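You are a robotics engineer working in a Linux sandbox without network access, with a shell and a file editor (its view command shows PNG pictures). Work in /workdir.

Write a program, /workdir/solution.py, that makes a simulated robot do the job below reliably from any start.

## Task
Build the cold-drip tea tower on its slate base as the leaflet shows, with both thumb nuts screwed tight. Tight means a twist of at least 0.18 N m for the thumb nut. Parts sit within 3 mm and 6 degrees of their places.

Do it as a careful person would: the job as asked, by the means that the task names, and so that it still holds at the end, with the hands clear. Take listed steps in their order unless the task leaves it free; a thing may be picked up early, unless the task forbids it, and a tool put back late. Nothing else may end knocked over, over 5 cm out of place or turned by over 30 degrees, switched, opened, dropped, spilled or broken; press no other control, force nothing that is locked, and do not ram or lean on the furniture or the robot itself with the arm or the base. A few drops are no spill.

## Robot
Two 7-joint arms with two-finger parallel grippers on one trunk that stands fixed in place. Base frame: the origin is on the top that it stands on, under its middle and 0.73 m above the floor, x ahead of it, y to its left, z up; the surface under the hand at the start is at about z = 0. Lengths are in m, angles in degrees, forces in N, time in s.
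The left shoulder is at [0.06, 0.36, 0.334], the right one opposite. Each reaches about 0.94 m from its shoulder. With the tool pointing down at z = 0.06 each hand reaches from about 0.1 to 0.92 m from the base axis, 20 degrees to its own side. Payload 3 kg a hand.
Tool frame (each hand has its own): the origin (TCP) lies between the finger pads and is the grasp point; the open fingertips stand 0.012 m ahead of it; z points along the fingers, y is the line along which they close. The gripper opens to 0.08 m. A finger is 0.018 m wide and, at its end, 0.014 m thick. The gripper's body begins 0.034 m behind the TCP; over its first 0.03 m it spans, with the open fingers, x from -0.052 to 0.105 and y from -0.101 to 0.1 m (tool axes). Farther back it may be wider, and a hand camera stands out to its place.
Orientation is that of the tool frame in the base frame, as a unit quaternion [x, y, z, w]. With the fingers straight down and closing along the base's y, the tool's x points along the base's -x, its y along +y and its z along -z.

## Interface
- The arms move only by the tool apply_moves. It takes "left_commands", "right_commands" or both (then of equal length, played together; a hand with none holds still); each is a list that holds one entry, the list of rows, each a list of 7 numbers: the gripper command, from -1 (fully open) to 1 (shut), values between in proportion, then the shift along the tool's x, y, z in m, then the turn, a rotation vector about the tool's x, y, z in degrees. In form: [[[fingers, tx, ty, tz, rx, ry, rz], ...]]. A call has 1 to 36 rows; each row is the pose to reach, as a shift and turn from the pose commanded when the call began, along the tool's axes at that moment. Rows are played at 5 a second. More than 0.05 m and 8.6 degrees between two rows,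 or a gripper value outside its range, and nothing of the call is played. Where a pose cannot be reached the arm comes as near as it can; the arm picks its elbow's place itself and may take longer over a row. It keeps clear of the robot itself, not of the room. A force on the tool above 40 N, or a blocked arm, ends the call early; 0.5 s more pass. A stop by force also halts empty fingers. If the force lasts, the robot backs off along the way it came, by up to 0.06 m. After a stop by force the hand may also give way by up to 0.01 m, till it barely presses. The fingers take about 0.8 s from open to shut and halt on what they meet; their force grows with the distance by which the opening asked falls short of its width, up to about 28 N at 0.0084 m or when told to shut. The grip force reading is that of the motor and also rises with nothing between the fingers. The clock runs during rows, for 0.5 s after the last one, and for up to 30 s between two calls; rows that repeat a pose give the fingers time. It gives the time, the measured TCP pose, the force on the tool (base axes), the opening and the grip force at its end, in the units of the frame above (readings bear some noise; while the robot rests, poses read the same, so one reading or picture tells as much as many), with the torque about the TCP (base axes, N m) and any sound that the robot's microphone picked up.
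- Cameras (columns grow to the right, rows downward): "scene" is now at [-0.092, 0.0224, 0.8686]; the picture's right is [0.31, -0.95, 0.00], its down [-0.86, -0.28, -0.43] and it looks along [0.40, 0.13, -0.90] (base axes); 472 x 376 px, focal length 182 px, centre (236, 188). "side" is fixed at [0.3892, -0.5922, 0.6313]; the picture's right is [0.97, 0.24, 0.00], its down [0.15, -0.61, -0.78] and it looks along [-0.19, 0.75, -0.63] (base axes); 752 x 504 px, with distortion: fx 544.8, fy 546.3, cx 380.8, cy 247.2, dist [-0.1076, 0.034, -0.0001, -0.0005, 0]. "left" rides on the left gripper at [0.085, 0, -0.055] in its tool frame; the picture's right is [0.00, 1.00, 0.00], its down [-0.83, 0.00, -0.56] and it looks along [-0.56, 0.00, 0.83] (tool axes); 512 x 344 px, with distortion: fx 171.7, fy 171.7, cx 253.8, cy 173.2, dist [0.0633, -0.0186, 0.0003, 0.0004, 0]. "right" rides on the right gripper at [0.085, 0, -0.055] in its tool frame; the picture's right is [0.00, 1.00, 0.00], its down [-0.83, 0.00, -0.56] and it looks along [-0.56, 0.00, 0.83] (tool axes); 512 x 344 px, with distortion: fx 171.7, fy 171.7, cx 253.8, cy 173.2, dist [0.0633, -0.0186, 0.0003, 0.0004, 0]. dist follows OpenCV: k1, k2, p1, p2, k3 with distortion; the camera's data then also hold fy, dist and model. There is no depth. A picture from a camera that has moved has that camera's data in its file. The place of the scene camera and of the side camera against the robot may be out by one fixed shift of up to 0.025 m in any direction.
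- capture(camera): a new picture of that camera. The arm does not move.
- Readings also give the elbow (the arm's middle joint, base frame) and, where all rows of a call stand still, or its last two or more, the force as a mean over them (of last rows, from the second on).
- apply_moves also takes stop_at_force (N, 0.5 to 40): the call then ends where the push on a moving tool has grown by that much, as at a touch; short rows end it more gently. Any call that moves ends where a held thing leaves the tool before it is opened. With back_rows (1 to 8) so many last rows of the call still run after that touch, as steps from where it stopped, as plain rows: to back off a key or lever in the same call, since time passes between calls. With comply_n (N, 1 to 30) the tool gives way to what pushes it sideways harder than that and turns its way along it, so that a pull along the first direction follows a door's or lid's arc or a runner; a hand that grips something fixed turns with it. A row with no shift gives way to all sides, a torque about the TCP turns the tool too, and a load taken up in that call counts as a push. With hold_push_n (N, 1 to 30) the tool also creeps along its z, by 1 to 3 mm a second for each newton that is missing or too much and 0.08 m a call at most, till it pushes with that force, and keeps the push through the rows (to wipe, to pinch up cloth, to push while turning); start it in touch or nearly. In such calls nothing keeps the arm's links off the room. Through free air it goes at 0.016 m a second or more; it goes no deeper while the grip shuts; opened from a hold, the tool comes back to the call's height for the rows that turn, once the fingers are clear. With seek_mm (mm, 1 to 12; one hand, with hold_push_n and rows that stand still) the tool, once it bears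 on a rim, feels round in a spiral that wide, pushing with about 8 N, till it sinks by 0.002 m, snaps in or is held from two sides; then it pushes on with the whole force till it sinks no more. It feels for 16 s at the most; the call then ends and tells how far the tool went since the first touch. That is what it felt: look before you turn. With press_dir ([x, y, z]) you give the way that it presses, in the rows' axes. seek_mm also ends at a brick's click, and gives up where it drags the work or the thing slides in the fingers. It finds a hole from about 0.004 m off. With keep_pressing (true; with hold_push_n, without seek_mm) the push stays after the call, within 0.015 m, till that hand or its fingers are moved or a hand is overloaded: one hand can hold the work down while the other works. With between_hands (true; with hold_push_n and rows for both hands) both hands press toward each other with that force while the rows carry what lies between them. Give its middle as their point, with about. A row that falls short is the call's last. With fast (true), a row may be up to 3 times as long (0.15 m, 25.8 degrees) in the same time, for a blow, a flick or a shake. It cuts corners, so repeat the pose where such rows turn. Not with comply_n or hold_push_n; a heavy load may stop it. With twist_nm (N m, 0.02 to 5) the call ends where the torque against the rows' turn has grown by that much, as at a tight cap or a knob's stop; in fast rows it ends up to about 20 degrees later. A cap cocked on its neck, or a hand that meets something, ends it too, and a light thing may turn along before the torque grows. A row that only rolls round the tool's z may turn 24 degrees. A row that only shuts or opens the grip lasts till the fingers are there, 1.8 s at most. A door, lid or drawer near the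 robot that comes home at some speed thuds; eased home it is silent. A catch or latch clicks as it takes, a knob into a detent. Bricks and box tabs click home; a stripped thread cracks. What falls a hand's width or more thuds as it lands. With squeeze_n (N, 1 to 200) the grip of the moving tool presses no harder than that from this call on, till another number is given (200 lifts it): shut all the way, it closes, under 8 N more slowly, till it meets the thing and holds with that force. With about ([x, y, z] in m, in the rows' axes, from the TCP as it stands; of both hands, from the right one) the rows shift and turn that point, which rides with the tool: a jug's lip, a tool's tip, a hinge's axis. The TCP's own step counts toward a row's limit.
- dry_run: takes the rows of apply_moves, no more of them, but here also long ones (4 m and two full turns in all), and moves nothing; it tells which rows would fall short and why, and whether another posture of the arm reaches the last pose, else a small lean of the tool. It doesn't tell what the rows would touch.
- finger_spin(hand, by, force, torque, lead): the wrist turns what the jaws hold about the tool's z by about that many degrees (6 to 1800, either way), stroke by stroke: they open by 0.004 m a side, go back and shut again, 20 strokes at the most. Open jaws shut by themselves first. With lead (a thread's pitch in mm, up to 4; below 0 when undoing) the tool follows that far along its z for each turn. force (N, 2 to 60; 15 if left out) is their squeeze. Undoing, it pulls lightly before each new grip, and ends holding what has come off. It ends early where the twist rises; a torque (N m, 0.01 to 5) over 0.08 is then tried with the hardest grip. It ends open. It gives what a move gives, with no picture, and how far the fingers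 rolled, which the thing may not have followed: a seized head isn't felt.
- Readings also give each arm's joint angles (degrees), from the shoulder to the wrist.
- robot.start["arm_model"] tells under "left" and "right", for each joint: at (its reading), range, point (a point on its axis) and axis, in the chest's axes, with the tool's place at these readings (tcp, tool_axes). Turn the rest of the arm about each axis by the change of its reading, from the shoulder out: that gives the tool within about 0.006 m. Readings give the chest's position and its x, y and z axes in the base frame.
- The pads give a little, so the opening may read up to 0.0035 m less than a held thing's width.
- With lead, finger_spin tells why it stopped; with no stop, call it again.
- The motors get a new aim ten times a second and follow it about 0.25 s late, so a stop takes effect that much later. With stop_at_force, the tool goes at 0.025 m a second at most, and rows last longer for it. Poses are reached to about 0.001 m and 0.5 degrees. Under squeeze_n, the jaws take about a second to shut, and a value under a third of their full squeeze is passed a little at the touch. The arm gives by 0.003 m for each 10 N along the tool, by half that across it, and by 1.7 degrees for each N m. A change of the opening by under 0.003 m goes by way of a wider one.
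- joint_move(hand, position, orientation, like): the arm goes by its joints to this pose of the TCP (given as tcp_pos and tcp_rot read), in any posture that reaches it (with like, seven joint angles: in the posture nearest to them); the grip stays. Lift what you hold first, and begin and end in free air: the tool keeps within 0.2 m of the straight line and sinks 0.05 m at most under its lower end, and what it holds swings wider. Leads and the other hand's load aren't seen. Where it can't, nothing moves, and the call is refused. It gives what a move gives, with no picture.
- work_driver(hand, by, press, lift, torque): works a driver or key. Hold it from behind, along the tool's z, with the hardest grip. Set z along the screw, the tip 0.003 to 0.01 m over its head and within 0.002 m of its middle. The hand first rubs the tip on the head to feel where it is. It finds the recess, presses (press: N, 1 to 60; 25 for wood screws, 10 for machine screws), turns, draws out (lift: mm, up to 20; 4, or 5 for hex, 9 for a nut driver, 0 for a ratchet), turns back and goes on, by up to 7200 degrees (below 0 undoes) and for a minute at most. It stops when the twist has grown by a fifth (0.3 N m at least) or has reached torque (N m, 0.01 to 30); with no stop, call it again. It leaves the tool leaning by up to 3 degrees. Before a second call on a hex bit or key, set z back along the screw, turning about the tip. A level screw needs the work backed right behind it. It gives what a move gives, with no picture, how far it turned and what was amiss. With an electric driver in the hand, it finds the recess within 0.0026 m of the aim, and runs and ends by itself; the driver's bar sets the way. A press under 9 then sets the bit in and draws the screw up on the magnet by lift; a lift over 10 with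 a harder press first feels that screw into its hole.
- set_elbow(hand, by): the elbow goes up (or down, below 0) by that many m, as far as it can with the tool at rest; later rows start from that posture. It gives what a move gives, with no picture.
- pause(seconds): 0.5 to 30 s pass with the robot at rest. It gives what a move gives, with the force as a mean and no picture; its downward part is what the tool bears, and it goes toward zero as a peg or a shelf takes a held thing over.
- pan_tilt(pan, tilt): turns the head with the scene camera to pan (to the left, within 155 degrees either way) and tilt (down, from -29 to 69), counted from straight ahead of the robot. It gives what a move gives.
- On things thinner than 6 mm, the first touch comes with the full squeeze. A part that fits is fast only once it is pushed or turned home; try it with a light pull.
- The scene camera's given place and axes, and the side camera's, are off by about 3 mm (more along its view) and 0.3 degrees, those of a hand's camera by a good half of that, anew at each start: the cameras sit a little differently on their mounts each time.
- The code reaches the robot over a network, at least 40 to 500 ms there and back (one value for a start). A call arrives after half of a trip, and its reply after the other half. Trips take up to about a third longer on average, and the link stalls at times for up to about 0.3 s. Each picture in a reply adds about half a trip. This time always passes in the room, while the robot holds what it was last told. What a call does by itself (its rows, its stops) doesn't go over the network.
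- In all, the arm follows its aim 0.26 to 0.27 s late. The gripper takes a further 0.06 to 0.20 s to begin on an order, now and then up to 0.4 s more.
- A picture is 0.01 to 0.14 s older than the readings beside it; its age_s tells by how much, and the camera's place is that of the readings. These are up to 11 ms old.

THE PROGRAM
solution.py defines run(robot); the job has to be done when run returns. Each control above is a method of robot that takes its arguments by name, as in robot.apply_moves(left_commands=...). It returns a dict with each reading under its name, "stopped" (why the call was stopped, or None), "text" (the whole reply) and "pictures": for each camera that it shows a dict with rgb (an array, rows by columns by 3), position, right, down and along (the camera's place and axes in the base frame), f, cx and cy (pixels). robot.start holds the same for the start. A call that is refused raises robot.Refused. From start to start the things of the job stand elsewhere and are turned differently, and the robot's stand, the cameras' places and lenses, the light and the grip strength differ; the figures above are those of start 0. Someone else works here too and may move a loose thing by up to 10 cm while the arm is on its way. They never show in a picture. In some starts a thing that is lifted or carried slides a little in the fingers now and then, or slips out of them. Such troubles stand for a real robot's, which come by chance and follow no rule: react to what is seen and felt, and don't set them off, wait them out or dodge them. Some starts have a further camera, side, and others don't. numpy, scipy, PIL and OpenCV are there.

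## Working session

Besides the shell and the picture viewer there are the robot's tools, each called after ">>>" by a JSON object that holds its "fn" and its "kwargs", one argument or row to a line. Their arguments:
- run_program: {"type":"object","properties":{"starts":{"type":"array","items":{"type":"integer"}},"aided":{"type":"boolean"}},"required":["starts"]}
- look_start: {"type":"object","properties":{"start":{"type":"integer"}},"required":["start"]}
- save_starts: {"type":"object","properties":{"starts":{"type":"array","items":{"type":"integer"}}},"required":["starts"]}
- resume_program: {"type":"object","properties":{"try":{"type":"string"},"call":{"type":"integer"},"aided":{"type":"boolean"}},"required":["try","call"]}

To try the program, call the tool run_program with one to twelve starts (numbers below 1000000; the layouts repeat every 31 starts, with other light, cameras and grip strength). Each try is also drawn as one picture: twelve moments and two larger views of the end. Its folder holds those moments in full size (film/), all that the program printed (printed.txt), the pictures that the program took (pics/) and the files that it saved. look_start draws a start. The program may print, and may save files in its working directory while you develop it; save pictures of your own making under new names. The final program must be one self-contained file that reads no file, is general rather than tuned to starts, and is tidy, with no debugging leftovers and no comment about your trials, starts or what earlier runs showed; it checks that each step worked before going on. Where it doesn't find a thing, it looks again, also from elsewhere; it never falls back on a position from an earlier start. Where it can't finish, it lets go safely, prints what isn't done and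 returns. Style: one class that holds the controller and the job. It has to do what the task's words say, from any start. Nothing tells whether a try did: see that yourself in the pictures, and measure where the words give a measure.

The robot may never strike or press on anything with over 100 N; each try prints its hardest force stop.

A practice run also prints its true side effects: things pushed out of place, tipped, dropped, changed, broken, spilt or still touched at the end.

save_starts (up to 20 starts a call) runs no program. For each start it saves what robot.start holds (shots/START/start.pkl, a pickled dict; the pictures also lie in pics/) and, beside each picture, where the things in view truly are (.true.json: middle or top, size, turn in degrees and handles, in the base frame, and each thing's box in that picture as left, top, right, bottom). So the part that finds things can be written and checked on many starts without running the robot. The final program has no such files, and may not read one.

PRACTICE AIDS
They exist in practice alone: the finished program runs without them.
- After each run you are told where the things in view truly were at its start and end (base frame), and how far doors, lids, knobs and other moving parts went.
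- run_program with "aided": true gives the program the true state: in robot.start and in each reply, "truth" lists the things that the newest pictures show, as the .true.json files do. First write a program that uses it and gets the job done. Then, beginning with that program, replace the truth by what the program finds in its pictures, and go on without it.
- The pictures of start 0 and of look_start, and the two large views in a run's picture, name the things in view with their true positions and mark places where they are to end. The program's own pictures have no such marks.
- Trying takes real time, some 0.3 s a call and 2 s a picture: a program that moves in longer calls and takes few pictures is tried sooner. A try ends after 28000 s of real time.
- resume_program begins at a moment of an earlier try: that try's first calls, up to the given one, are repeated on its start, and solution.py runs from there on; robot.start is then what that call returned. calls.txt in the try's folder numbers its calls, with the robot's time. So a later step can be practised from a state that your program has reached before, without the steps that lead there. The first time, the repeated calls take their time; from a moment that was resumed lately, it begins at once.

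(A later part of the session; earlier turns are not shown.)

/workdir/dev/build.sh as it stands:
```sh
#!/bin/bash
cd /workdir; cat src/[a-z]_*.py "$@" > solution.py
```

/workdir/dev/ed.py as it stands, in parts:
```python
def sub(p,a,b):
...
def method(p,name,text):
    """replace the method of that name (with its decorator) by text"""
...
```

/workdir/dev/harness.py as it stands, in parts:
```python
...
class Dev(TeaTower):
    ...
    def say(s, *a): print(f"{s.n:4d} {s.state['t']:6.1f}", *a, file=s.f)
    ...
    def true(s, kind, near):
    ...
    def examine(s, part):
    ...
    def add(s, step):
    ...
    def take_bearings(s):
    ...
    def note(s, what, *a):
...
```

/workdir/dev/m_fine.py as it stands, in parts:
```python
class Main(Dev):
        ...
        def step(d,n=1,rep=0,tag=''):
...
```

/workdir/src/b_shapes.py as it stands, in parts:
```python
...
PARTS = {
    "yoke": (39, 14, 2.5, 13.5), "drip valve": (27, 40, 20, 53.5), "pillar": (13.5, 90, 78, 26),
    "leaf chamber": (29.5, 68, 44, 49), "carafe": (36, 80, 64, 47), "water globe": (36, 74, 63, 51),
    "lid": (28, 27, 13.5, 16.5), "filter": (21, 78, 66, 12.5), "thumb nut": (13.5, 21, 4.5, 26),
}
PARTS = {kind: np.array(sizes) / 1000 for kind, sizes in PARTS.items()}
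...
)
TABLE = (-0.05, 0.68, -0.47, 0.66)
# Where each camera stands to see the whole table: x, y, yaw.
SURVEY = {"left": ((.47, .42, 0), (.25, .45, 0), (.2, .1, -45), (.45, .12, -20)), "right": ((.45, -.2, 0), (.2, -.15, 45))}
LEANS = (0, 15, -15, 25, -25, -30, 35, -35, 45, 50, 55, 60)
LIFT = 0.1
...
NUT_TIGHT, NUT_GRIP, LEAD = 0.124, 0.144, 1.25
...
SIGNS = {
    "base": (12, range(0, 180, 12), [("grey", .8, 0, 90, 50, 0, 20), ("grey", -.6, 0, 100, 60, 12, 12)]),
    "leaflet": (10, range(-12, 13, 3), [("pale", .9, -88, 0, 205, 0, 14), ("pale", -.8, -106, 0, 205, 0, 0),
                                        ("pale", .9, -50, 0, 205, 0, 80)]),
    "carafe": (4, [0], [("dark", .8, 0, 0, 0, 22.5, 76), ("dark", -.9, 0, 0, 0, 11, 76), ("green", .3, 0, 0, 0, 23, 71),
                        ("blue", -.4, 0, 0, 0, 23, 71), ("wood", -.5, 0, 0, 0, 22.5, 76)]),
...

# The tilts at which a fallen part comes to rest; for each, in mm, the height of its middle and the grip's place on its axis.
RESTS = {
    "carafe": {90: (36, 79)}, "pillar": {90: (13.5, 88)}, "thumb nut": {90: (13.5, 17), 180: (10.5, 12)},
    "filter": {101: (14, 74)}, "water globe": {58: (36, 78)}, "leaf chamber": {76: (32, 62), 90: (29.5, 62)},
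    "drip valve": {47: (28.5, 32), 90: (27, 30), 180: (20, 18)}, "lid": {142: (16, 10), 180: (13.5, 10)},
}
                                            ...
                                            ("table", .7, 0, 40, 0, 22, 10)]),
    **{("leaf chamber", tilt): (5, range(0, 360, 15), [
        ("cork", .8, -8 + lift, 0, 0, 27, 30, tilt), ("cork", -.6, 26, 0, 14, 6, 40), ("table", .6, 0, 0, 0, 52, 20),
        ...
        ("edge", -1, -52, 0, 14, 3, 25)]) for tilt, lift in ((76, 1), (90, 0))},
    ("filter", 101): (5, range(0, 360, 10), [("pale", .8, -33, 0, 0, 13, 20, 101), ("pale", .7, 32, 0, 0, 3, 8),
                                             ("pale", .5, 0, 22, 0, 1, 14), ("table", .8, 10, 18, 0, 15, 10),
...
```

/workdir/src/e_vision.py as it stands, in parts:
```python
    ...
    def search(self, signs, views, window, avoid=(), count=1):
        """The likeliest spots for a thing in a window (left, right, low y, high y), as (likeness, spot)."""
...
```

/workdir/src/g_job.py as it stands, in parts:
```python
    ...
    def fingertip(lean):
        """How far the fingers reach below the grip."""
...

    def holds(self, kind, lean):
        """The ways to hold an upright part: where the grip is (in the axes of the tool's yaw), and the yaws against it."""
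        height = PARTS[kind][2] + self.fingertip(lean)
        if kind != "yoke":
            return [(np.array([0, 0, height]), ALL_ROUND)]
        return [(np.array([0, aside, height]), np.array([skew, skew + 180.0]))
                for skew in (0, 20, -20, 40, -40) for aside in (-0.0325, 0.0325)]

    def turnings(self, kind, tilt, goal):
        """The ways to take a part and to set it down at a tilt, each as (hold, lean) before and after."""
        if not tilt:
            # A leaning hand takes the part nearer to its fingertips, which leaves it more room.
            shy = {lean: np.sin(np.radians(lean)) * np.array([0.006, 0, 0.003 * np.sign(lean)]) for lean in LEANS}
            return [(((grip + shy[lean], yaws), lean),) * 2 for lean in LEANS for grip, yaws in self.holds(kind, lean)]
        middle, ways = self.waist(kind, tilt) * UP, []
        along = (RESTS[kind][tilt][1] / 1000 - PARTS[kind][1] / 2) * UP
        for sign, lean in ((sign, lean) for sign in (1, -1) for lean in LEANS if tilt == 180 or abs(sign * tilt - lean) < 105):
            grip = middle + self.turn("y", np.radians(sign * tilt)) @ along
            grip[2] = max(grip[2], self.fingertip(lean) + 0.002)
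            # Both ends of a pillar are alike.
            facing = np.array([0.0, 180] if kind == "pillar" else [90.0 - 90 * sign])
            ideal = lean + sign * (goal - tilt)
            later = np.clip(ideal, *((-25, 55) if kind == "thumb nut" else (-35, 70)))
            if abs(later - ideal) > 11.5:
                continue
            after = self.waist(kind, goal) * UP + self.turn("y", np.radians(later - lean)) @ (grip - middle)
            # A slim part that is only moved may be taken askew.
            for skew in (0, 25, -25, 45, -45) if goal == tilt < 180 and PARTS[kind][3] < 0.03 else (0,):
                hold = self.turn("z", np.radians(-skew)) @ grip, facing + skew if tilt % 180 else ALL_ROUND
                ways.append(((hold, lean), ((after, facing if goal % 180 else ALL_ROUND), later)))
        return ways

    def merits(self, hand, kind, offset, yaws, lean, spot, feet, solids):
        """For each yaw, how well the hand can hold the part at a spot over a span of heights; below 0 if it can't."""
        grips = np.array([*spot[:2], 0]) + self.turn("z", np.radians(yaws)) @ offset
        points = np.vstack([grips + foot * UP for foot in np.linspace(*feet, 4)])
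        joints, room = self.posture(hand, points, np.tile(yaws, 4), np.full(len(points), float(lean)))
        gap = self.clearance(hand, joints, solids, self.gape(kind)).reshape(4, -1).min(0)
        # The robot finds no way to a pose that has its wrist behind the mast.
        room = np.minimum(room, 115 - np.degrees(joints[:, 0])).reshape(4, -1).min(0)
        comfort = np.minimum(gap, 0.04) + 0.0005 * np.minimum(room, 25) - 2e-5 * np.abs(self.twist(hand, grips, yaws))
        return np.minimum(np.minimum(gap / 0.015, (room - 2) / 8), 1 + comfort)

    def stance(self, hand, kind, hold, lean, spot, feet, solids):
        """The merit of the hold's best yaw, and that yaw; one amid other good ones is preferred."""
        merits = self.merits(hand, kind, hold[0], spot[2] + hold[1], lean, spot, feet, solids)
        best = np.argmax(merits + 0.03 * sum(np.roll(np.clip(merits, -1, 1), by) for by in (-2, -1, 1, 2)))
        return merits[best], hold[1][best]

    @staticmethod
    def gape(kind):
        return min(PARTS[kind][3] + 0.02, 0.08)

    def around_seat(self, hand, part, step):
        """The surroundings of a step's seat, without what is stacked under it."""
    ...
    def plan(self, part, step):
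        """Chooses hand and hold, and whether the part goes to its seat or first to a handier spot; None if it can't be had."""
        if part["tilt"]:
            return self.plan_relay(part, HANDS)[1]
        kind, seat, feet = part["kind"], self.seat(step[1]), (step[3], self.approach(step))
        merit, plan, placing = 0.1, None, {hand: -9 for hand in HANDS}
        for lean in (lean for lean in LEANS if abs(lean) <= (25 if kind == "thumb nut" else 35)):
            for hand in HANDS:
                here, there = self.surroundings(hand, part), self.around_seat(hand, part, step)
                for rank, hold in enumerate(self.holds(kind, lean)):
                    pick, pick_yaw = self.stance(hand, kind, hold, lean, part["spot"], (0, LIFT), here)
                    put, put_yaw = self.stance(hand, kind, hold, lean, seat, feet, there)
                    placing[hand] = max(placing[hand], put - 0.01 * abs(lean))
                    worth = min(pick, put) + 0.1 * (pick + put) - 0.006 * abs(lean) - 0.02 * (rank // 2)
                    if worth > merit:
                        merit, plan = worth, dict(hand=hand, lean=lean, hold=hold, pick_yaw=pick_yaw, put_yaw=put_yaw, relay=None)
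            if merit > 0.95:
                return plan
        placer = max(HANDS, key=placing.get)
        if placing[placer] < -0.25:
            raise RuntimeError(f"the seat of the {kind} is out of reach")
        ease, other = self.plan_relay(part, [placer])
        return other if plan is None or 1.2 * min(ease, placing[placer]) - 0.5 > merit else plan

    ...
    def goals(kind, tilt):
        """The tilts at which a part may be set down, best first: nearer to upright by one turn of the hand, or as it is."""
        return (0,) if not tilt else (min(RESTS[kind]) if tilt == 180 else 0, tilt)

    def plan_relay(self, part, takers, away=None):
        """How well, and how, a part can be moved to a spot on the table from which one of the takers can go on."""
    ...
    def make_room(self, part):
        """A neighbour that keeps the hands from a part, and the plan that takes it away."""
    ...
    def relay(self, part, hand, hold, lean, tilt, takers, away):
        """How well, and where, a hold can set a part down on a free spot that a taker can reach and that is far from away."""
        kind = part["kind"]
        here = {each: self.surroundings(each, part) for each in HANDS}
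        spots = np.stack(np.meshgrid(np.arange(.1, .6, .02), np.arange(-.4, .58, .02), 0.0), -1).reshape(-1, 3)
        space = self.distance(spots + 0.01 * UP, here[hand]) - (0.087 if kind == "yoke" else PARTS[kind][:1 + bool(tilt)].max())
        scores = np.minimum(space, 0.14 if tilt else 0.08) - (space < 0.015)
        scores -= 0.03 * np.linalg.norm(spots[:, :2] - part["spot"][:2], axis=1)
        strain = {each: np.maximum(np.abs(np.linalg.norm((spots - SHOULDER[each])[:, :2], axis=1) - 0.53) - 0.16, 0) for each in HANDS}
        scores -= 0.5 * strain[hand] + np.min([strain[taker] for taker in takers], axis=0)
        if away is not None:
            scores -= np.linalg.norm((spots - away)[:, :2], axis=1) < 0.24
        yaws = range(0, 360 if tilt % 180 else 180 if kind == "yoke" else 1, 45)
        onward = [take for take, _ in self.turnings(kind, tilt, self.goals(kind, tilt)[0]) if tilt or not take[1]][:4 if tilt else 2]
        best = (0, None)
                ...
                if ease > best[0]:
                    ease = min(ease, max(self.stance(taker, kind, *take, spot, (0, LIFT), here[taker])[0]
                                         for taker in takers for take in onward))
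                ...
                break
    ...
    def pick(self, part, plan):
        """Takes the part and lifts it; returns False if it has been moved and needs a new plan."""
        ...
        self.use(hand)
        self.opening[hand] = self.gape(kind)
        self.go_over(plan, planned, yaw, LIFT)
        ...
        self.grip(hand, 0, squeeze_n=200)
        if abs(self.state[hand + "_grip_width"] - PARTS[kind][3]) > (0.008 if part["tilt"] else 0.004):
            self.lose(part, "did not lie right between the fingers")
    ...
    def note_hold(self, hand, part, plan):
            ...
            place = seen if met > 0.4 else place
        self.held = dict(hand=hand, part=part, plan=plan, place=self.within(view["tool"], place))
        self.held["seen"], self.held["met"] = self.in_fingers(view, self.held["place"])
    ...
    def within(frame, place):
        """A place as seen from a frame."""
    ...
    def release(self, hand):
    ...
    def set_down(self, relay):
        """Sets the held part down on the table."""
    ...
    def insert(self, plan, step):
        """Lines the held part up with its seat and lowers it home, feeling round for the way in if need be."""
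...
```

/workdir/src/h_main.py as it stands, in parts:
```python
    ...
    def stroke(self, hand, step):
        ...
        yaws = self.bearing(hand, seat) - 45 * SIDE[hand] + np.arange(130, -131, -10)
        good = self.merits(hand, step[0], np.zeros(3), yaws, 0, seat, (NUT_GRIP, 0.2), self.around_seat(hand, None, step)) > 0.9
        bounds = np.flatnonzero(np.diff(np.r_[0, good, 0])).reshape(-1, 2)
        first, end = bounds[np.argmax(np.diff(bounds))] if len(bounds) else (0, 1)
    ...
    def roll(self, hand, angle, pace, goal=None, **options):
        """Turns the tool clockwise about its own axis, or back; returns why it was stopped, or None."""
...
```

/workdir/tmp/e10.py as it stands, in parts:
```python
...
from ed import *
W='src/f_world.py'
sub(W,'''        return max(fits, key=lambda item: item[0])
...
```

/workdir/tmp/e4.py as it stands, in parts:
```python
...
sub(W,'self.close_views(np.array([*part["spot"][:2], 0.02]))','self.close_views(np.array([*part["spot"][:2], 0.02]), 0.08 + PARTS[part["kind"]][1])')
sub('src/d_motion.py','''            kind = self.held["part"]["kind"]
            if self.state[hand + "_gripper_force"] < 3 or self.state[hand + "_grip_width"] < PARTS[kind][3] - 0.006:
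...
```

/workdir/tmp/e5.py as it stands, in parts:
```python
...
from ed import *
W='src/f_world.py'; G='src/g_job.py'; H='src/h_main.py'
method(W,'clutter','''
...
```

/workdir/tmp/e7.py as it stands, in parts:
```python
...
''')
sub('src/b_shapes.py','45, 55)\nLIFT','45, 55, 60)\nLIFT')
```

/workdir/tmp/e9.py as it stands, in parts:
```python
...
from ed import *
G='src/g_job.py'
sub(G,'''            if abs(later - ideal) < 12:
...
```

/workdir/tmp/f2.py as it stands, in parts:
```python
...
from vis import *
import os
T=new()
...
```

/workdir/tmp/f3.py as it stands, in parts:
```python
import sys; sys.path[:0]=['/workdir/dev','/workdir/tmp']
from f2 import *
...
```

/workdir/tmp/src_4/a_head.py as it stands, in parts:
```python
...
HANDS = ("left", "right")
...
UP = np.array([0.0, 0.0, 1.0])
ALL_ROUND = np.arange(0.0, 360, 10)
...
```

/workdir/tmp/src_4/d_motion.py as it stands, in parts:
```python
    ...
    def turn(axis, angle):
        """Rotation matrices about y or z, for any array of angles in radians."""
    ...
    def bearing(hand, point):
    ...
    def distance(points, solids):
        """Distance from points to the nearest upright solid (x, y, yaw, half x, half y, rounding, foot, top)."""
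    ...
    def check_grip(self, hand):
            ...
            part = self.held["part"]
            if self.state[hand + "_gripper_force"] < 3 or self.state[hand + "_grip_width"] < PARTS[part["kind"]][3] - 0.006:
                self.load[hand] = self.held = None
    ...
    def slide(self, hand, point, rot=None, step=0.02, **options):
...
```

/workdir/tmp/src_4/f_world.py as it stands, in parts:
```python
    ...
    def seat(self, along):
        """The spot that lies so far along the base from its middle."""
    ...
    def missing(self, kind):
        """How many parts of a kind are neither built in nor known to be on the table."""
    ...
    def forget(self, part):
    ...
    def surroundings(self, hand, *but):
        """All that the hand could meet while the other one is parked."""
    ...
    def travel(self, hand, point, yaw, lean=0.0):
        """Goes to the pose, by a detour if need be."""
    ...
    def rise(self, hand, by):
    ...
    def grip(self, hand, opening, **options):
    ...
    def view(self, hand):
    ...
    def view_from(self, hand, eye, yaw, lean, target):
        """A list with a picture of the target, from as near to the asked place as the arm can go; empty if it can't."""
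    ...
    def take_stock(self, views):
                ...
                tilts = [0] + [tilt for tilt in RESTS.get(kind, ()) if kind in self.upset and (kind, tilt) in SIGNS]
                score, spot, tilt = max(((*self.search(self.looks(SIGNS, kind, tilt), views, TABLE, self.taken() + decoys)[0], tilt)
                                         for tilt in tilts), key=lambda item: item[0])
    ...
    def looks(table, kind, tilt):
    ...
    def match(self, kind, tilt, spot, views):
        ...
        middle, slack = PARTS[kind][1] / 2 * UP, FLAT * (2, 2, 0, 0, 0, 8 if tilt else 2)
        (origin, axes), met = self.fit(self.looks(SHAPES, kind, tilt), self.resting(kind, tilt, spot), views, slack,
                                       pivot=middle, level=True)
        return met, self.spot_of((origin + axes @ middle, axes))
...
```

```bash
cd /workdir && cat > tmp/e.py <<'E'
import sys; sys.path.insert(0,'/workdir/dev')
from ed import *
b='src/b_shapes.py'
sub(b,"""    ("filter", 101): (5,""","""    ("drip valve", 90): (6, [0], [("solid", .9, 0, 0, 0, 17, 35), ("brass", .2, 0, 0, 0, 14, 45), ("grey", .3, 0, 0, 0, 17, 40),
                                  ("solid", -.7, 0, 0, 0, 46, 27)]),
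    ("filter", 101): (5,""")
sub('src/f_world.py',"""views, slack,
                                       pivot=middle, level=True)""","""views, slack,
                                       (8, 5) * bool(tilt) + (5, 2.5, 2), pivot=middle, level=True)""")
E
python3 tmp/e.py; sed -i 's/^import os/import os; np.set_printoptions(legacy="1.25")/' tmp/f2.py
(OMP_NUM_THREADS=1 python3 tmp/f3.py valve > tmp/p1.txt; OMP_NUM_THREADS=1 python3 tmp/f3.py lid >> tmp/p1.txt) ; OMP_NUM_THREADS=1 python3 tmp/f3.py chamber;  cat tmp/p1.txt
```

```text
== 1 31 leaf chamber 90 [ 0.4  -0.34  0.03]
   survey 0 [(0.31, [3.0, 2.0], 0), (0.3, [-0.0, 32.0], 0)]
   survey 76 [(0.66, [-0.0, -2.0], 39), (0.55, [-6.0, 23.0], 3)]
   survey 90 [(0.65, [-1.0, -4.0], 39), (0.54, [-8.0, 25.0], 3)]
   lies 0.31 90 [-0.5  0.2] 41 t 0.4
        0 [(0.08, 0.35, 0)]
        76 [(0.28, 0.61, 46), (0.13, 0.49, -53), (0.11, 0.51, 9), (0.1, 0.47, -92)]
        90 [(0.53, 0.58, 41), (0.12, 0.48, -80), (0.1, 0.55, -176), (0.11, 0.49, 125)]
   find True [ 2.  -1.9] 49 [[0.01, 0.47, 0.0]]
   find True [-0.4  0.5] 43 [[0.01, 0.58, 0.59]]
== 2 36 leaf chamber 76 [0.25 0.5  0.03]
   survey 0 [(0.35, [-12.0, -12.0], 0), (0.31, [463.0, -122.0], 0)]
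   survey 76 [(0.63, [3.0, 2.0], 197), (0.57, [4.0, -28.0], 189)]
   survey 90 [(0.69, [-2.0, 1.0], 200), (0.54, [15.0, -38.0], 203)]
   lies 0.3 76 [-0.1  0.8] -160 t 0.4
        0 [(0.06, 0.34, 0)]
        76 [(0.48, 0.63, -160), (0.16, 0.51, -159), (0.07, 0.48, 8), (0.04, 0.47, 64)]
        90 [(0.21, 0.61, -154), (0.14, 0.52, -155), (0.1, 0.5, 52), (0.09, 0.52, -6)]
   find True [-0.   0.3] -159 [[0.01, 0.48, 0.58]]
   find True [-2.8 -3.4] -141 [[0.01, 0.51, 0.62]]
== 12 40 leaf chamber 90 [0.2  0.44 0.03]
   survey 0 [(0.35, [254.0, -169.0], 0), (0.29, [509.0, -628.0], 0)]
   survey 76 [(0.53, [3.0, -1.0], 211), (0.51, [3.0, 28.0], -5)]
   survey 90 [(0.59, [-3.0, 36.0], 5), (0.58, [6.0, 5.0], 39)]
   lies 0.12 90 [ 5.1 -9.3] -145 t 0.5
        0 [(0.06, 0.34, 1)]
        76 [(0.22, 0.45, 37), (0.13, 0.51, 116), (0.1, 0.44, 162), (0.07, 0.45, -42)]
        90 [(0.23, 0.53, -145), (0.17, 0.51, 14), (0.11, 0.48, 74), (0.07, 0.47, -65)]
   find True [-1.2 -2.6] -133 [[0.01, 0.45, 0.62]]
== 14 36 leaf chamber 76 [ 0.64 -0.45  0.03]
   survey 0 [(0.36, [-49.0, 32.0], 0), (0.33, [-99.0, 507.0], 0)]
   survey 76 [(0.55, [-29.0, 34.0], 17), (0.54, [-15.0, 11.0], 55)]
   survey 90 [(0.59, [-16.0, 14.0], 56), (0.52, [-38.0, 33.0], 32)]
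   lies 0.36 76 [-1.9  0.4] -90 t 0.6
        0 [(0.07, 0.31, 0)]
        76 [(0.6, 0.6, -90), (0.13, 0.42, -82), (0.12, 0.44, -60), (0.05, 0.44, 10)]
        90 [(0.21, 0.54, -90), (0.15, 0.44, 106), (0.11, 0.44, -56), (0.09, 0.43, 6)]
   find True [ 0.8 -0.6] -91 [[0.01, 0.44, 0.15]]
== 2 22 drip valve 90 [ 0.58 -0.33  0.03]
   survey 0 [(0.29, [-6.0, -9.0], 0), (0.29, [-6.0, -9.0], 0)]
   survey 90 [(0.77, [5.0, -4.0], 0), (0.62, [-14.0, 9.0], 0)]
   lies 0.59 90 [ 1.7 -1. ] -180 t 1.2
        0 [(0.33, 0.44, 0)]
        47 [(0.29, 0.44, -91), (0.27, 0.44, -117), (0.26, 0.44, 93), (0.25, 0.44, -178)]
        90 [(0.64, 0.93, -180), (0.39, 0.93, 0), (0.27, 0.93, -159), (0.25, 0.93, 155)]
        180 [(0.37, 0.44, -1)]
   find True [ 0.9 -0.4] -179 [[0.01, 0.88, 0.71]]
   find True [ 0.8 -1.3] 180 [[0.01, 0.82, 0.87]]
== 5 30 drip valve 180 [ 0.46 -0.55  0.02]
   survey 0 [(0.81, [-4.0, 10.0], 0), (0.57, [-11.0, 1.0], 0)]
   survey 90 [(0.52, [-370.0, 87.0], 0), (0.48, [-518.0, 1172.0], 0)]
   lies 0.66 180 [ 0.4 -0.8] 7 t 0.8
        0 [(0.66, 0.83, -7)]
        47 [(0.42, 0.83, 146), (0.31, 0.83, -140), (0.31, 0.83, 157), (0.29, 0.83, 67)]
        90 [(0.28, 0.58, -91), (0.25, 0.58, -1), (0.24, 0.58, -13), (0.19, 0.58, -148)]
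        180 [(0.8, 0.83, 7)]
   find True [ 1.5 -2.8] 28 [[0.01, 0.95, 0.14]]
   find True [-0.1 -1.1] 16 [[0.01, 0.93, 0.67]]
== 9 34 drip valve 180 [0.32 0.44 0.02]
   survey 0 [(0.76, [0.0, -2.0], 0), (0.54, [-324.0, 200.0], 0)]
   survey 90 [(0.43, [1.0, -29.0], 0), (0.39, [-4.0, -34.0], 0)]
   lies 0.68 180 [-0.1 -0.7] -2 t 0.9
        0 [(0.29, 0.89, -1)]
        47 [(0.31, 0.89, -174), (0.3, 0.89, -126), (0.29, 0.89, -145), (0.27, 0.89, 88)]
        90 [(0.14, 0.27, -167), (0.12, 0.27, -148), (0.12, 0.27, -99), (0.1, 0.27, -71)]
        180 [(0.76, 0.89, -2)]
   find True [ 0.2 -0.9] -9 [[0.01, 0.58, 0.83]]
   find True [ 0.4 -0.1] 1 [[0.01, 0.89, 0.87]]
== 12 26 drip valve 180 [0.44 0.32 0.02]
   survey 0 [(0.73, [-1.0, -4.0], 0), (0.46, [-349.0, 306.0], 0)]
   survey 90 [(0.52, [-342.0, 296.0], 0), (0.46, [140.0, -500.0], 0)]
   lies 0.54 180 [ 0.7 -0.5] -29 t 1.0
        0 [(0.34, 0.85, 0)]
        47 [(0.34, 0.85, 17), (0.33, 0.85, 27), (0.28, 0.85, -56), (0.26, 0.85, -27)]
        90 [(0.17, 0.5, -116), (0.14, 0.5, 74), (0.13, 0.5, 78), (0.12, 0.5, 125)]
        180 [(0.63, 0.85, -29)]
   find True [ 0.3 -0.3] -42 [[0.01, 0.65, 0.54]]
   find True [ 0.8 -0.2] -29 [[0.01, 0.74, 0.79]]
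== 14 22 drip valve 47 [0.47 0.49 0.03]
   survey 0 [(0.79, [-2.0, -2.0], 0), (0.49, [-13.0, -18.0], 0)]
   survey 90 [(0.69, [8.0, -1.0], 0), (0.51, [-13.0, 4.0], 0)]
   lies 0.75 47 [-0.   0.1] -119 t 0.9
        0 [(0.34, 0.86, 0)]
        47 [(0.88, 0.86, -119), (0.87, 0.86, -120), (0.85, 0.86, -120), (0.4, 0.86, 128)]
        90 [(0.3, 0.93, -114), (0.28, 0.93, -152), (0.27, 0.93, -86), (0.25, 0.93, 176)]
        180 [(0.15, 0.86, -1)]
   find True [0.1 0.1] -121 [[0.01, 0.92, 0.64]]
   find True [ 0.3 -0.3] -122 [[0.01, 0.99, 0.87]]
== 5 61 lid 142 [ 0.65 -0.28  0.02]
   survey 0 [(0.69, [11.0, -5.0], 0), (0.58, [27.0, -191.0], 0)]
   lies 0.52 142 [ 0.3 -0.7] 176 t 0.7
        0 [(0.18, 0.75, 0)]
        142 [(0.7, 0.75, 176), (0.7, 0.75, 177), (0.69, 0.75, 176), (0.66, 0.75, 175)]
        180 [(0.14, 0.75, -1)]
   find True [ 1.3 -2.7] 175 [[0.01, 0.76, 0.6]]
   find True [ 0.6 -1.1] 174 [[0.01, 0.91, 0.75]]
== 12 57 lid 180 [0.54 0.5  0.01]
   survey 0 [(0.95, [4.0, 7.0], 0), (0.6, [219.0, -725.0], 0)]
   lies 0.9 180 [0.5 0.3] -16 t 0.7
        0 [(0.42, 0.93, 0)]
        142 [(0.67, 0.93, -40), (0.66, 0.93, -37), (0.66, 0.93, 69), (0.65, 0.93, 67)]
        180 [(0.97, 0.93, -16)]
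   find True [0.9 0.5] -16 [[0.01, 0.79, 0.87]]
   find True [0.7 0.6] -16 [[0.01, 0.93, 0.87]]
```

View /workdir/tmp/a.png

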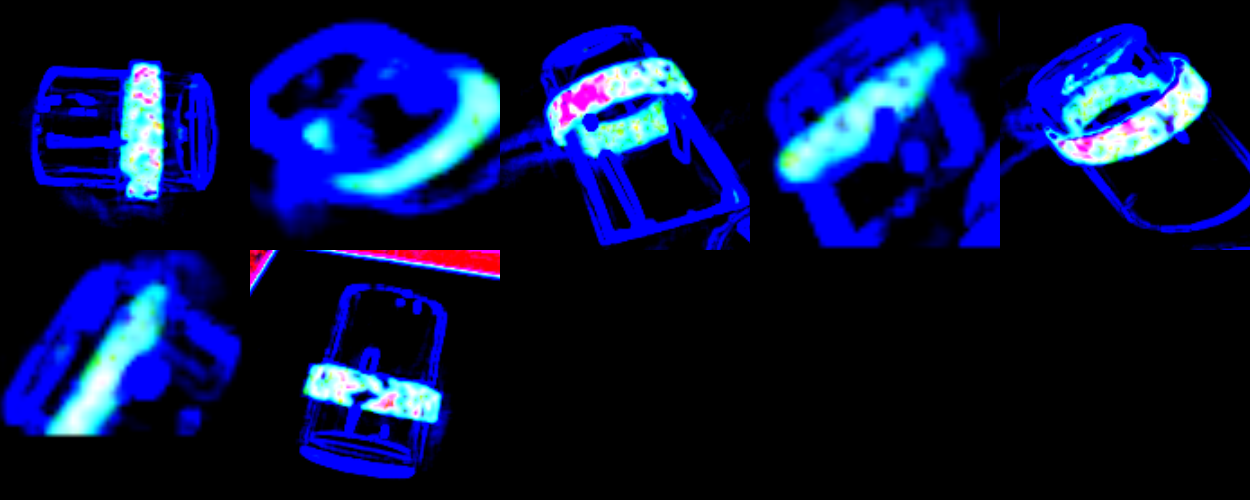

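```bash
cd /workdir && cat > tmp/e.py <<'E'
import sys; sys.path.insert(0,'/workdir/dev')
from ed import *
b='src/b_shapes.py'
s=open('/workdir/'+b).read(); i=s.index('    **{("leaf chamber", tilt): (5,'); j=s.index('    ("drip valve", 90): (6')
sub(b,s[i:j],"""    **{("leaf chamber", tilt): (4, range(0, 360, 12), [
        ("cork", .7, -8, 0, 0, 27.5, 30, tilt), ("cork", -.5, 20, 6, 12, 4, 40), ("wood", -1, -8, 0, 0, 27.5, 30, tilt),
        ("edge", .7, 33, 0, 0, 24, 30 + rise, tilt), ("edge", .7, -31, 0, 0, 22, 30 - rise / 2, tilt),
        ("edge", -.9, -51, 0, 18, 3, 30)]) for tilt, rise in ((76, 10), (90, 0))},
""")
E
python3 tmp/e.py;  OMP_NUM_THREADS=1 python3 tmp/f3.py chamber
```

```text
== 1 31 leaf chamber 90 [ 0.4  -0.34  0.03]
   survey 0 [(0.31, [3.0, 2.0], 0), (0.3, [-0.0, 32.0], 0)]
   survey 76 [(0.61, [-0.0, 1.0], 41), (0.39, [-1.0, 26.0], 5)]
   survey 90 [(0.62, [-0.0, -3.0], 36), (0.38, [-18.0, 18.0], 47)]
   lies 0.35 90 [-0.4  0.2] 41 t 0.6
        0 [(0.08, 0.35, 0)]
        76 [(0.25, 0.67, 42), (0.16, 0.34, 20), (0.16, 0.34, 20), (0.15, 0.35, 22)]
        90 [(0.53, 0.66, 41), (0.14, 0.27, -130), (0.11, 0.26, -173), (0.11, 0.26, -173)]
   find True [ 2.8 -3.6] 50 [[0.01, 0.46, 0.43]]
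   find True [-0.3  0.5] 42 [[0.01, 0.59, 0.58]]
== 2 36 leaf chamber 76 [0.25 0.5  0.03]
   survey 0 [(0.35, [-12.0, -12.0], 0), (0.31, [463.0, -122.0], 0)]
   survey 76 [(0.69, [-1.0, 4.0], 203), (0.53, [2.0, -21.0], 185)]
   survey 90 [(0.65, [-2.0, 3.0], 201), (0.5, [8.0, -20.0], 197)]
   lies 0.29 76 [-0.1  0.8] -160 t 0.6
        0 [(0.06, 0.34, 0)]
        76 [(0.47, 0.62, -160), (0.13, 0.37, -172), (0.13, 0.35, -148), (0.07, 0.37, -118)]
        90 [(0.23, 0.53, -157), (0.17, 0.43, -156), (0.12, 0.35, -156), (0.06, 0.36, -138)]
   find True [-0.   0.3] -159 [[0.01, 0.49, 0.66]]
   find True [-0.2  0.4] -160 [[0.01, 0.56, 0.64]]
== 12 40 leaf chamber 90 [0.2  0.44 0.03]
   survey 0 [(0.35, [254.0, -169.0], 0), (0.29, [509.0, -628.0], 0)]
   survey 76 [(0.53, [3.0, 1.0], 220), (0.52, [387.0, -617.0], 2)]
   survey 90 [(0.56, [3.0, 3.0], 217), (0.43, [-251.0, -696.0], 304)]
   lies 0.25 90 [-0.1  0.4] -142 t 0.7
        0 [(0.06, 0.34, 1)]
        76 [(0.23, 0.52, -143), (0.12, 0.27, -157), (0.1, 0.31, -140), (0.08, 0.27, -178)]
        90 [(0.43, 0.58, -142), (0.08, 0.34, 175), (0.08, 0.34, 175), (0.08, 0.34, 175)]
   find True [-1.1 -2.8] -133 [[0.01, 0.44, 0.52]]
== 14 36 leaf chamber 76 [ 0.64 -0.45  0.03]
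   survey 0 [(0.36, [-49.0, 32.0], 0), (0.33, [-99.0, 507.0], 0)]
   survey 76 [(0.49, [-11.0, 1.0], 241), (0.41, [10.0, 20.0], 83)]
   survey 90 [(0.42, [-10.0, 1.0], 230), (0.36, [9.0, 25.0], 53)]
   lies 0.34 76 [-1.7  0.4] -90 t 0.9
        0 [(0.07, 0.31, 0)]
        76 [(0.61, 0.55, -90), (0.22, 0.26, -97), (0.22, 0.26, -97), (0.12, 0.35, -64)]
        90 [(0.2, 0.57, -93), (0.11, 0.3, -54), (0.11, 0.29, -144), (0.11, 0.29, -144)]
   find True [ 0.5 -0.8] -92 [[0.01, 0.43, 0.14]]
```

```bash
cd /workdir && cat > tmp/e.py <<'E'
import sys; sys.path.insert(0,'/workdir/dev')
from ed import *
g='src/g_job.py'
method(g,'holds','''
    def holds(self, kind, lean):
        """The ways to hold an upright part: where the grip is (in the axes of the tool's yaw), its yaws and its width."""
        height, width = PARTS[kind][2] + self.fingertip(lean), PARTS[kind][3]
        if kind != "yoke":
            return [(np.array([0, 0, height]), ALL_ROUND, width)]
        return [(np.array([0, aside, height]), np.array([skew, skew + 180.0]), width)
                for skew in (0, 20, -20, 40, -40) for aside in (-0.0325, 0.0325)]
''')
sub(g,"[(((grip + shy[lean], yaws), lean),) * 2 for lean in LEANS for grip, yaws in self.holds(kind, lean)]","[(((grip + shy[lean], *rest), lean),) * 2 for lean in LEANS for grip, *rest in self.holds(kind, lean)]")
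sub(g,"""        for sign, lean in ((sign, lean) for sign in (1, -1) for lean in LEANS if tilt == 180 or""","""        # A fallen lid is taken by its rim.
        width = 2 * PARTS[kind][0] if kind == "lid" else PARTS[kind][3]
        for sign, lean in ((sign, lean) for sign in (1, -1) for lean in LEANS if tilt > 120 or""")
sub(g,"goal == tilt < 180 and PARTS[kind][3] < 0.03","goal == tilt < 180 and width < 0.03")
sub(g,"facing + skew if tilt % 180 else ALL_ROUND\n","facing + skew if tilt % 180 else ALL_ROUND, width\n")
sub(g,"((after, facing if goal % 180 else ALL_ROUND), later)","((after, facing if goal % 180 else ALL_ROUND, width), later)")
sub(g,'''    def merits(self, hand, kind, offset, yaws, lean, spot, feet, solids):
        """For each yaw, how well the hand can hold the part at a spot over a span of heights; below 0 if it can't."""
        grips = np.array([*spot[:2], 0]) + self.turn("z", np.radians(yaws)) @ offset
''','''    def merits(self, hand, hold, lean, spot, feet, solids):
        """For each of a hold's yaws, how well the hand has the part at a spot over a span of heights; below 0 if it can't."""
        yaws = spot[2] + hold[1]
        grips = np.array([*spot[:2], 0]) + self.turn("z", np.radians(yaws)) @ hold[0]
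''')
sub(g,"solids, self.gape(kind)).reshape","solids, self.gape(hold)).reshape")
sub(g,"def stance(self, hand, kind, hold,","def stance(self, hand, hold,")
sub(g,"self.merits(hand, kind, hold[0], spot[2] + hold[1], lean,","self.merits(hand, hold, lean,")
sub(g,"""    def gape(kind):
        return min(PARTS[kind][3] + 0.02, 0.08)""","""    def gape(hold):
        return min(hold[2] + 0.02, 0.08)""")
s=open('/workdir/'+g).read().replace("self.stance(hand, kind, hold","self.stance(hand, hold").replace("self.stance(taker, kind, *take","self.stance(taker, *take"); open('/workdir/'+g,'w').write(s)
sub(g,"self.opening[hand] = self.gape(kind)",'self.opening[hand] = self.gape(plan["hold"])')
sub(g,'''if abs(self.state[hand + "_grip_width"] - PARTS[kind][3]) > (0.008''','''if abs(self.state[hand + "_grip_width"] - plan["hold"][2]) > (0.008''')
sub(g,"return (0,) if not tilt else (min(RESTS[kind]) if tilt == 180 else 0, tilt)","return (0,) if not tilt else (max(rest for rest in RESTS[kind] if rest < tilt) if tilt > 120 else 0, tilt)")
sub('src/d_motion.py','''PARTS[part["kind"]][3] - 0.006:''','''self.held["width"] - 0.005:''')
sub(g,"""self.held = dict(hand=hand, part=part, plan=plan, place=self.within(view["tool"], place))""","""self.held = dict(hand=hand, part=part, plan=plan, place=self.within(view["tool"], place), width=self.state[hand + "_grip_width"])""")
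sub('src/d_motion.py','''self.held["width"] - 0.005:''','''self.held["plan"]["hold"][2] - 0.009:''')
sub(g,""", width=self.state[hand + "_grip_width"])""",")")
sub('src/h_main.py',"""        good = self.merits(hand, step[0], np.zeros(3), yaws, 0, seat, (NUT_GRIP, 0.2), self.around_seat(hand, None, step)) > 0.9
""","""        hold = np.zeros(3), yaws - seat[2], PARTS[step[0]][3]
        good = self.merits(hand, hold, 0, seat, (NUT_GRIP, 0.2), self.around_seat(hand, None, step)) > 0.9
""")
sub('src/b_shapes.py','"lid": {142:','"lid": {62: (27.5, 10), 142:')
sub('src/b_shapes.py',"""on its axis.
""","""on its axis.
# A lid that is let go at its least tilt tips upright by itself.
""")
E
python3 tmp/e.py; sed -i 's/self.held\["plan"\]\["hold"\]\[2\] - 0.009/self.held["plan"]["hold"][2] - 0.006/' src/d_motion.py; grep -n "gape\|stance(\|merits(" src/*.py | cut -c1-150; sed -n '/def check_grip/,/^$/p' src/d_motion.py; cat dev/m_right2.py; cat tmp/kin.py
```

```text
src/d_motion.py:87:    def distance(points, solids):
src/d_motion.py:123:        gaps = self.distance(centres[:, 4:], solids) - radii[4:]
src/d_motion.py:127:        kept = 0.5 * (self.distance(centres[:, fingers], self.stand()) - radii[fingers])
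src/e_vision.py:94:        spots = spots[self.distance(spots * (1, 1, 0) + 0.005 * UP, avoid) > 0.008]
src/g_job.py:43:    def merits(self, hand, hold, lean, spot, feet, solids):
src/g_job.py:49:        gap = self.clearance(hand, joints, solids, self.gape(hold)).reshape(4, -1).min(0)
src/g_job.py:55:    def stance(self, hand, hold, lean, spot, feet, solids):
src/g_job.py:57:        merits = self.merits(hand, hold, lean, spot, feet, solids)
src/g_job.py:62:    def gape(hold):
src/g_job.py:69:                if self.distance(np.array([*seat, solid[7]]), [solid]) > 0.04 * (solid[7] < step[3] + 0.001)]
src/g_job.py:85:                    pick, pick_yaw = self.stance(hand, hold, lean, part["spot"], (0, LIFT), here)
src/g_job.py:86:                    put, put_yaw = self.stance(hand, hold, lean, seat, feet, there)
src/g_job.py:105:                merit, yaw = self.stance(hand, hold, lean, part["spot"], (0, LIFT), here)
src/g_job.py:149:        space = self.distance(spots + 0.01 * UP, here[hand]) - (0.087 if kind == "yoke" else PARTS[kind][:1 + bool(tilt)].max())
src/g_job.py:163:                ease, yaw = self.stance(hand, hold, lean, spot, (0, LIFT), here[hand])
src/g_job.py:165:                    ease = min(ease, max(self.stance(taker, *take, spot, (0, LIFT), here[taker])[0]
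src/g_job.py:189:        self.opening[hand] = self.gape(plan["hold"])
src/h_main.py:9:        good = self.merits(hand, hold, 0, seat, (NUT_GRIP, 0.2), self.around_seat(hand, None, step)) > 0.9
    def check_grip(self, hand):
        """Notices a part that has left the fingers."""
        if self.held and self.held["hand"] == hand:
            part = self.held["part"]
            if self.state[hand + "_gripper_force"] < 3 or self.state[hand + "_grip_width"] < self.held["plan"]["hold"][2] - 0.006:
                self.load[hand] = self.held = None
                self.lose(part, "slipped out of the fingers")

class Main(Dev):
    def main(s):
        s.loose=[]; s.upset=set(M_UPSET); s.take_bearings()
        for kind in M_UPSET[:2]:
            for _ in range(7):
                try:
                    s.mark(kind)
                    if s.missing(kind): s.take_bearings()
                    part=[p for p in s.loose if p['kind']==kind][0]
                    if part['unsure']: s.examine(part)
                    if not part['tilt']: break
                    plan=s.plan_relay(part,HANDS)[1]
                    if plan is None: part,plan=s.make_room(part)
                    s.note('plan',None,part,plan)
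                    if s.pick(part,plan): s.set_down(plan['relay'])
                except RuntimeError as e:
                    s.say('SETBACK',e); s.take_bearings()
        s.withdraw()
M_UPSET=['water globe','carafe','filter','pillar']
import sys; sys.path[:0]=['dev','tmp']
from vis import *
from fake import Fake
from plan import setup
from scipy.spatial.transform import Rotation
class F(Fake):
    def apply_moves(s,**a):
        r=super().apply_moves(**a); r['stopped']=None; return r
    def joint_move(s,hand,position,like,orientation):
        R=Rotation.from_quat(orientation).as_matrix(); q,room=s.k.solve(hand,np.radians(like)[None],np.array([position]),R[None],10)
        if room[0]<-80: raise s.Refused()
        if np.linalg.norm(np.subtract(position,s.st[hand+'_tcp_pos']))>.01: print('  JOINT ESCAPE',end='')
        s.st.update({hand+'_tcp_pos':position,hand+'_tcp_rot':orientation,hand+'_joint angles':np.degrees(q[0]).tolist()}); return s.st
class K(M.TeaTower):
    def check_grip(s,h): pass
    def note(s,w,*a):
        if w=='leg' and a[-1]: print(f' nw{a[0][2]*1000:.0f}',end='')
def carry(T,part,plan,to):
    h=plan['hand']; k=part['kind']; T.use(h); T.opening[h]=T.gape(k); T.go_over(plan,part['spot'],plan['pick_yaw'],M.LIFT)
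    T.settle(h,*T.tool_at(plan,part['spot'],plan['pick_yaw'],0)); T.grip(h,M.PARTS[k][3])
    o,ax=T.within(T.pose(h),T.standing(part['spot'])); r,H=M.PARTS[k][:2]
    T.load[h]=[(*(o+ax@(x*r,y*r,z)),.3*r) for z in np.linspace(.3*r,H-.3*r,3) for x,y in((.7,0),(-.7,0),(0,.7),(0,-.7))]
    T.rise(h,M.LIFT); to(); T.load[h]=None
def job(n,mod=None):
    T0=setup(n); T=K(F(n,M.TeaTower)); T.base,T.leaflet,T.loose=T0.base,T0.leaflet,T0.loose
    if mod: mod(T)
    t0=time.time(); print(n,end=' ')
    for h in M.HANDS: T.rise(h,max(.34-T.pose(h)[0][2],0))
    for step in M.STEPS:
        ps=[p for p in T.loose if p['kind']==step[0]]
        if not ps: T.built.append(step); continue
        part=min(ps,key=lambda p:np.linalg.norm(p['spot'][:2]-T.seat(step[1])[:2])); print(' '+step[0].split()[-1][:4]+':',end='')
        for _ in range(5):
          try:
            p=T.plan(part,step); it=part
            if p is None: it,p=T.make_room(part); print('room',end='')
            print(f"{p['hand'][0]}{p['lean'] or ''}",end='')
            if p['relay']:
                r=p['relay']; carry(T,it,p,lambda:T.go_over(r,r['spot'],r['yaw'],M.LIFT)); it['spot']=r['spot']; print('>',end='')
            else: carry(T,part,p,lambda:T.go_over(p,T.seat(step[1]),p['put_yaw'],T.approach(step))); break
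          except RuntimeError as e: print(' ERR',e,end=' '); T.load={h:None for h in M.HANDS}
        T.forget(part); T.built.append(step)
    for h in M.HANDS: T.park(h)
    print(f' {time.time()-t0:.0f}s',flush=True)
if __name__=='__main__':
    for n in map(int,sys.argv[1:]): job(n)
```

```bash
cd /workdir && cat > tmp/e.py <<'E'
import sys; sys.path.insert(0,'/workdir/dev')
from ed import *
sub('src/b_shapes.py',"TABLE = (-0.05, 0.68, -0.47, 0.66)\n","# Where things are set out on the table, and how far a fallen one can roll.\nTABLE, WHOLE_TABLE = (-0.05, 0.68, -0.47, 0.66), (-0.05, 0.77, -0.59, 0.66)\n")
sub('src/f_world.py',"""                score, spot, tilt = max(((*self.search(self.looks(SIGNS, kind, tilt), views, TABLE, self""","""                window = WHOLE_TABLE if kind in self.upset else TABLE
                score, spot, tilt = max(((*self.search(self.looks(SIGNS, kind, tilt), views, window, self""")
sub('tmp/kin.py',"T.gape(k)","T.gape(plan['hold'])")
sub('dev/m_right2.py',"M_UPSET[:2]","M_UPSET")
sub('dev/m_right2.py',"['water globe','carafe','filter','pillar']","['drip valve','leaf chamber','lid']")
E
python3 tmp/e.py; dev/res2.sh 033_start12 dev/m_right2.py
```

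```text
(no output)
```

>>> {"fn": "resume_program", "kwargs": {
  "try": "033_start12",
  "call": 287,
  "aided": true
}}

```text
refused: call: 1 to 286 in that try
```

```bash
cd /workdir; r=$(ls runs | tail -1); grep -E "SETBACK|PLAN|EXAMINED|STOCK [dl]|FIND|EXC|TRUTH" runs/$r/log.txt | cut -c1-200
```

```text
  27   63.6 STOCK drip valve 0 0.9334 [ 0.3613 -0.2031  0.    ]
  27   63.6 STOCK leaf chamber 0 0.8826 [0.1421 0.1904 0.    ]
  27   63.6 STOCK lid 0 0.9524 [ 0.3141 -0.3502  0.    ]
  50  131.9 TRUTH []
  54  144.9 FIND drip valve True moved [0.5, -2.1] err [0.8, -1.2] z [0.0, 0.04] tilt 0
  56  146.9 FIND drip valve True moved [0.5, -0.8] err [1.4, -2.1] z [0.0, 0.04] tilt 0
  76  196.2 FIND drip valve True moved [1.1, 0.0] err [1.1, 0.0] z [0.0, 0.04] tilt 0
  78  198.2 FIND drip valve True moved [0.4, 0.5] err [1.5, 0.5] z [0.0, 0.04] tilt 0
  96  237.9 FIND drip valve True moved [0.6, -0.1] err [0.6, -0.1] z [0.0, 0.04] tilt 0
  98  239.9 FIND drip valve True moved [0.6, 0.6] err [1.2, 0.6] z [0.0, 0.04] tilt 0
 117  280.8 FIND drip valve True moved [1.2, 0.0] err [1.2, 0.0] z [0.0, 0.04] tilt 0
 119  282.8 FIND drip valve True moved [0.6, 0.4] err [1.8, 0.5] z [0.0, 0.04] tilt 0
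 188  438.3 FIND leaf chamber True moved [-2.6, 0.0] err [-1.5, -0.5] z [0.0, 0.068] tilt 0
 190  440.3 FIND leaf chamber True moved [-0.0, 0.8] err [-1.5, 0.2] z [0.0, 0.068] tilt 0
 214  510.4 EXC Traceback (most recent call last):
    old = part['spot'].copy(); r = super().find(part, views); s.say('FIND', part['kind'], r, 'moved', mm(part['spot'][:2] - old[:2]), s.err(part['kind'], part['spot'])); return r
```

>>> {"fn": "resume_program", "kwargs": {
  "try": "033_start12",
  "call": 286,
  "aided": true
}}

```text
start 12: the program ran to its end; ended at 754 s after 61 calls; force stops 0; side effects: none; picture: runs/034_start12/film.png
truly, at the start (base frame, m): slate base middle [0.383, -0.011, 0.07], turned -178.0 degrees; carafe middle [0.122, 0.162, 0.04], turned 110.0 degrees; pillar middle [0.323, -0.166, 0.045], turned 10.0 degrees; pillar middle [0.115, -0.231, 0.045], turned -81.0 degrees; yoke middle [0.493, 0.224, 0.007], turned -92.0 degrees; leaf chamber middle [0.373, 0.295, 0.034], turned 85.0 degrees; filter middle [0.449, -0.327, 0.039], turned -83.0 degrees; drip valve middle [0.232, -0.23, 0.02], turned -25.0 degrees; water globe middle [0.41, -0.151, 0.037], turned -173.0 degrees; globe lid middle [0.341, -0.305, 0.014], turned -175.0 degrees; thumb nut middle [0.371, 0.189, 0.011], turned 160.0 degrees; thumb nut middle [0.491, -0.144, 0.011], turned -104.0 degrees; leaflet middle [0.651, 0.015, 0.133], turned -90.0 degrees
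truly, at the end (base frame, m): slate base middle [0.383, -0.011, 0.07], turned -178.0 degrees; carafe middle [0.122, 0.162, 0.04], turned 110.0 degrees; pillar middle [0.323, -0.166, 0.045], turned 10.0 degrees; pillar middle [0.115, -0.231, 0.045], turned -81.0 degrees; yoke middle [0.493, 0.224, 0.007], turned -92.0 degrees; leaf chamber middle [0.266, 0.499, 0.034], turned -44.0 degrees; filter middle [0.449, -0.327, 0.039], turned -83.0 degrees; drip valve middle [0.504, 0.419, 0.02], turned -133.0 degrees; water globe middle [0.41, -0.151, 0.037], turned -173.0 degrees; globe lid middle [0.525, 0.555, 0.014], turned -117.0 degrees; thumb nut middle [0.371, 0.189, 0.011], turned 160.0 degrees; thumb nut middle [0.491, -0.144, 0.011], turned -104.0 degrees
built 0 cpu 53
```

```bash
cd /workdir; r=$(ls runs | tail -1); echo $r; grep -E "SETBACK|PLAN|EXAMINED|STOCK [dl]|FIND|EXC|TRUTH" runs/$r/log.txt | cut -c1-200
```

```text
034_start12
  24  644.4 STOCK drip valve 0 0.9553 [0.5036 0.4203 0.    ]
  24  644.4 STOCK leaf chamber 0 0.8745 [0.2668 0.5004 0.    ]
  24  644.4 STOCK lid 0 0.9622 [0.5247 0.5556 0.    ]
  24  644.4 TRUTH []
  38  710.5 EXAMINED drip valve 0 [0.5046 0.4191 0.0262] err [0.6, 0.1] z [0.0, 0.04] tilt 0
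  48  724.1 EXAMINED leaf chamber 0 [ 0.2669  0.4991 -0.6332] err [0.9, 0.1] z [0.0, 0.068] tilt 0
  58  743.1 EXAMINED lid 0 [0.5251 0.5545 0.2536] err [0.1, -0.5] z [0.0, 0.027] tilt 0
```

```bash
cd /workdir && cat > dev/m_drop3.py <<'E'
class Main(Dev):
    def drop(s, part, rng):
        kind = part['kind']
        for _ in range(2):
            best = None
            for h in HANDS:
                S = s.surroundings(h, part)
                for lean in (-25, -15, 0):
                    hold = s.holds(kind, lean)[0]
                    m, y = s.stance(h, hold, lean, part['spot'], (0, LIFT), S)
                    if best is None or m > best[0] + .25: best = (m, dict(hand=h, lean=lean, hold=hold, pick_yaw=y, put_yaw=0, relay=None))
            if best[0] < .3: raise RuntimeError('no room')
            plan = best[1]; h = plan['hand']
            if s.pick(part, plan): break
        S = s.surroundings(h, part)
        spots = np.stack(np.meshgrid(np.arange(.2, .47, .02), np.arange(-.27, .45, .02), 0.0), -1).reshape(-1, 3)
        space = s.distance(spots + .01 * UP, S); lean = 88.0; z = float(rng.choice([.1, .13, .16])); go = None
        for i in np.argsort(-space)[:60]:
            m, y = s.stance(h, (np.zeros(3), ALL_ROUND, .06), lean, spots[i], (z, .22), S)
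            if m > .5: go = spots[i], y; break
        if go is None: raise RuntimeError('no spot')
        s.travel(h, go[0] + .22 * UP, go[1], lean); s.slide(h, go[0] + z * UP); s.release(h); s.grip(h, .08); s.say('DROP', kind, lean - plan['lean'], z, s.state.get('heard')); s.rise(h, .25 - z)
        s.view_from(h, go[0] + (-.03, 0, .35), s.bearing(h, go[0]), 20, go[0]); t = s.true(kind, go[0])
        if t is None: return True
        s.say('LANDED', t['name'], t['centre'], t['tilt']); part['spot'] = np.array(t['centre']) * (1, 1, 0)
        return t['tilt'] > 3
    def right(s, kind):
        for _ in range(7):
            try:
                if s.missing(kind): s.take_bearings()
                if s.missing(kind): return
                part = [p for p in s.loose if p['kind'] == kind][0]
                if part['unsure']: s.examine(part)
                if not part['tilt']: return
                plan = s.plan_relay(part, HANDS)[1]
                if plan is None: part, plan = s.make_room(part)
                s.note('plan', None, part, plan)
                if s.pick(part, plan): s.set_down(plan['relay'])
            except RuntimeError as e:
                s.say('SETBACK', e); s.take_bearings()
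    def main(s):
        s.take_bearings()
        rng = np.random.default_rng(int(abs(s.base[0]) * 1e4))
        for kind in ('drip valve', 'leaf chamber', 'lid'):
            for rep in range(4):
                part = [p for p in s.loose if p['kind'] == kind]
                if not part: break
                try: fell = s.drop(part[0], rng)
                except RuntimeError as e:
                    s.say('SKIP', kind, e); s.take_bearings(); continue
                if fell:
                    s.forget(part[0]); s.upset.add(kind); s.right(kind); break
E
dev/build.sh dev/harness.py dev/m_drop3.py
```

```text
(no output)
```

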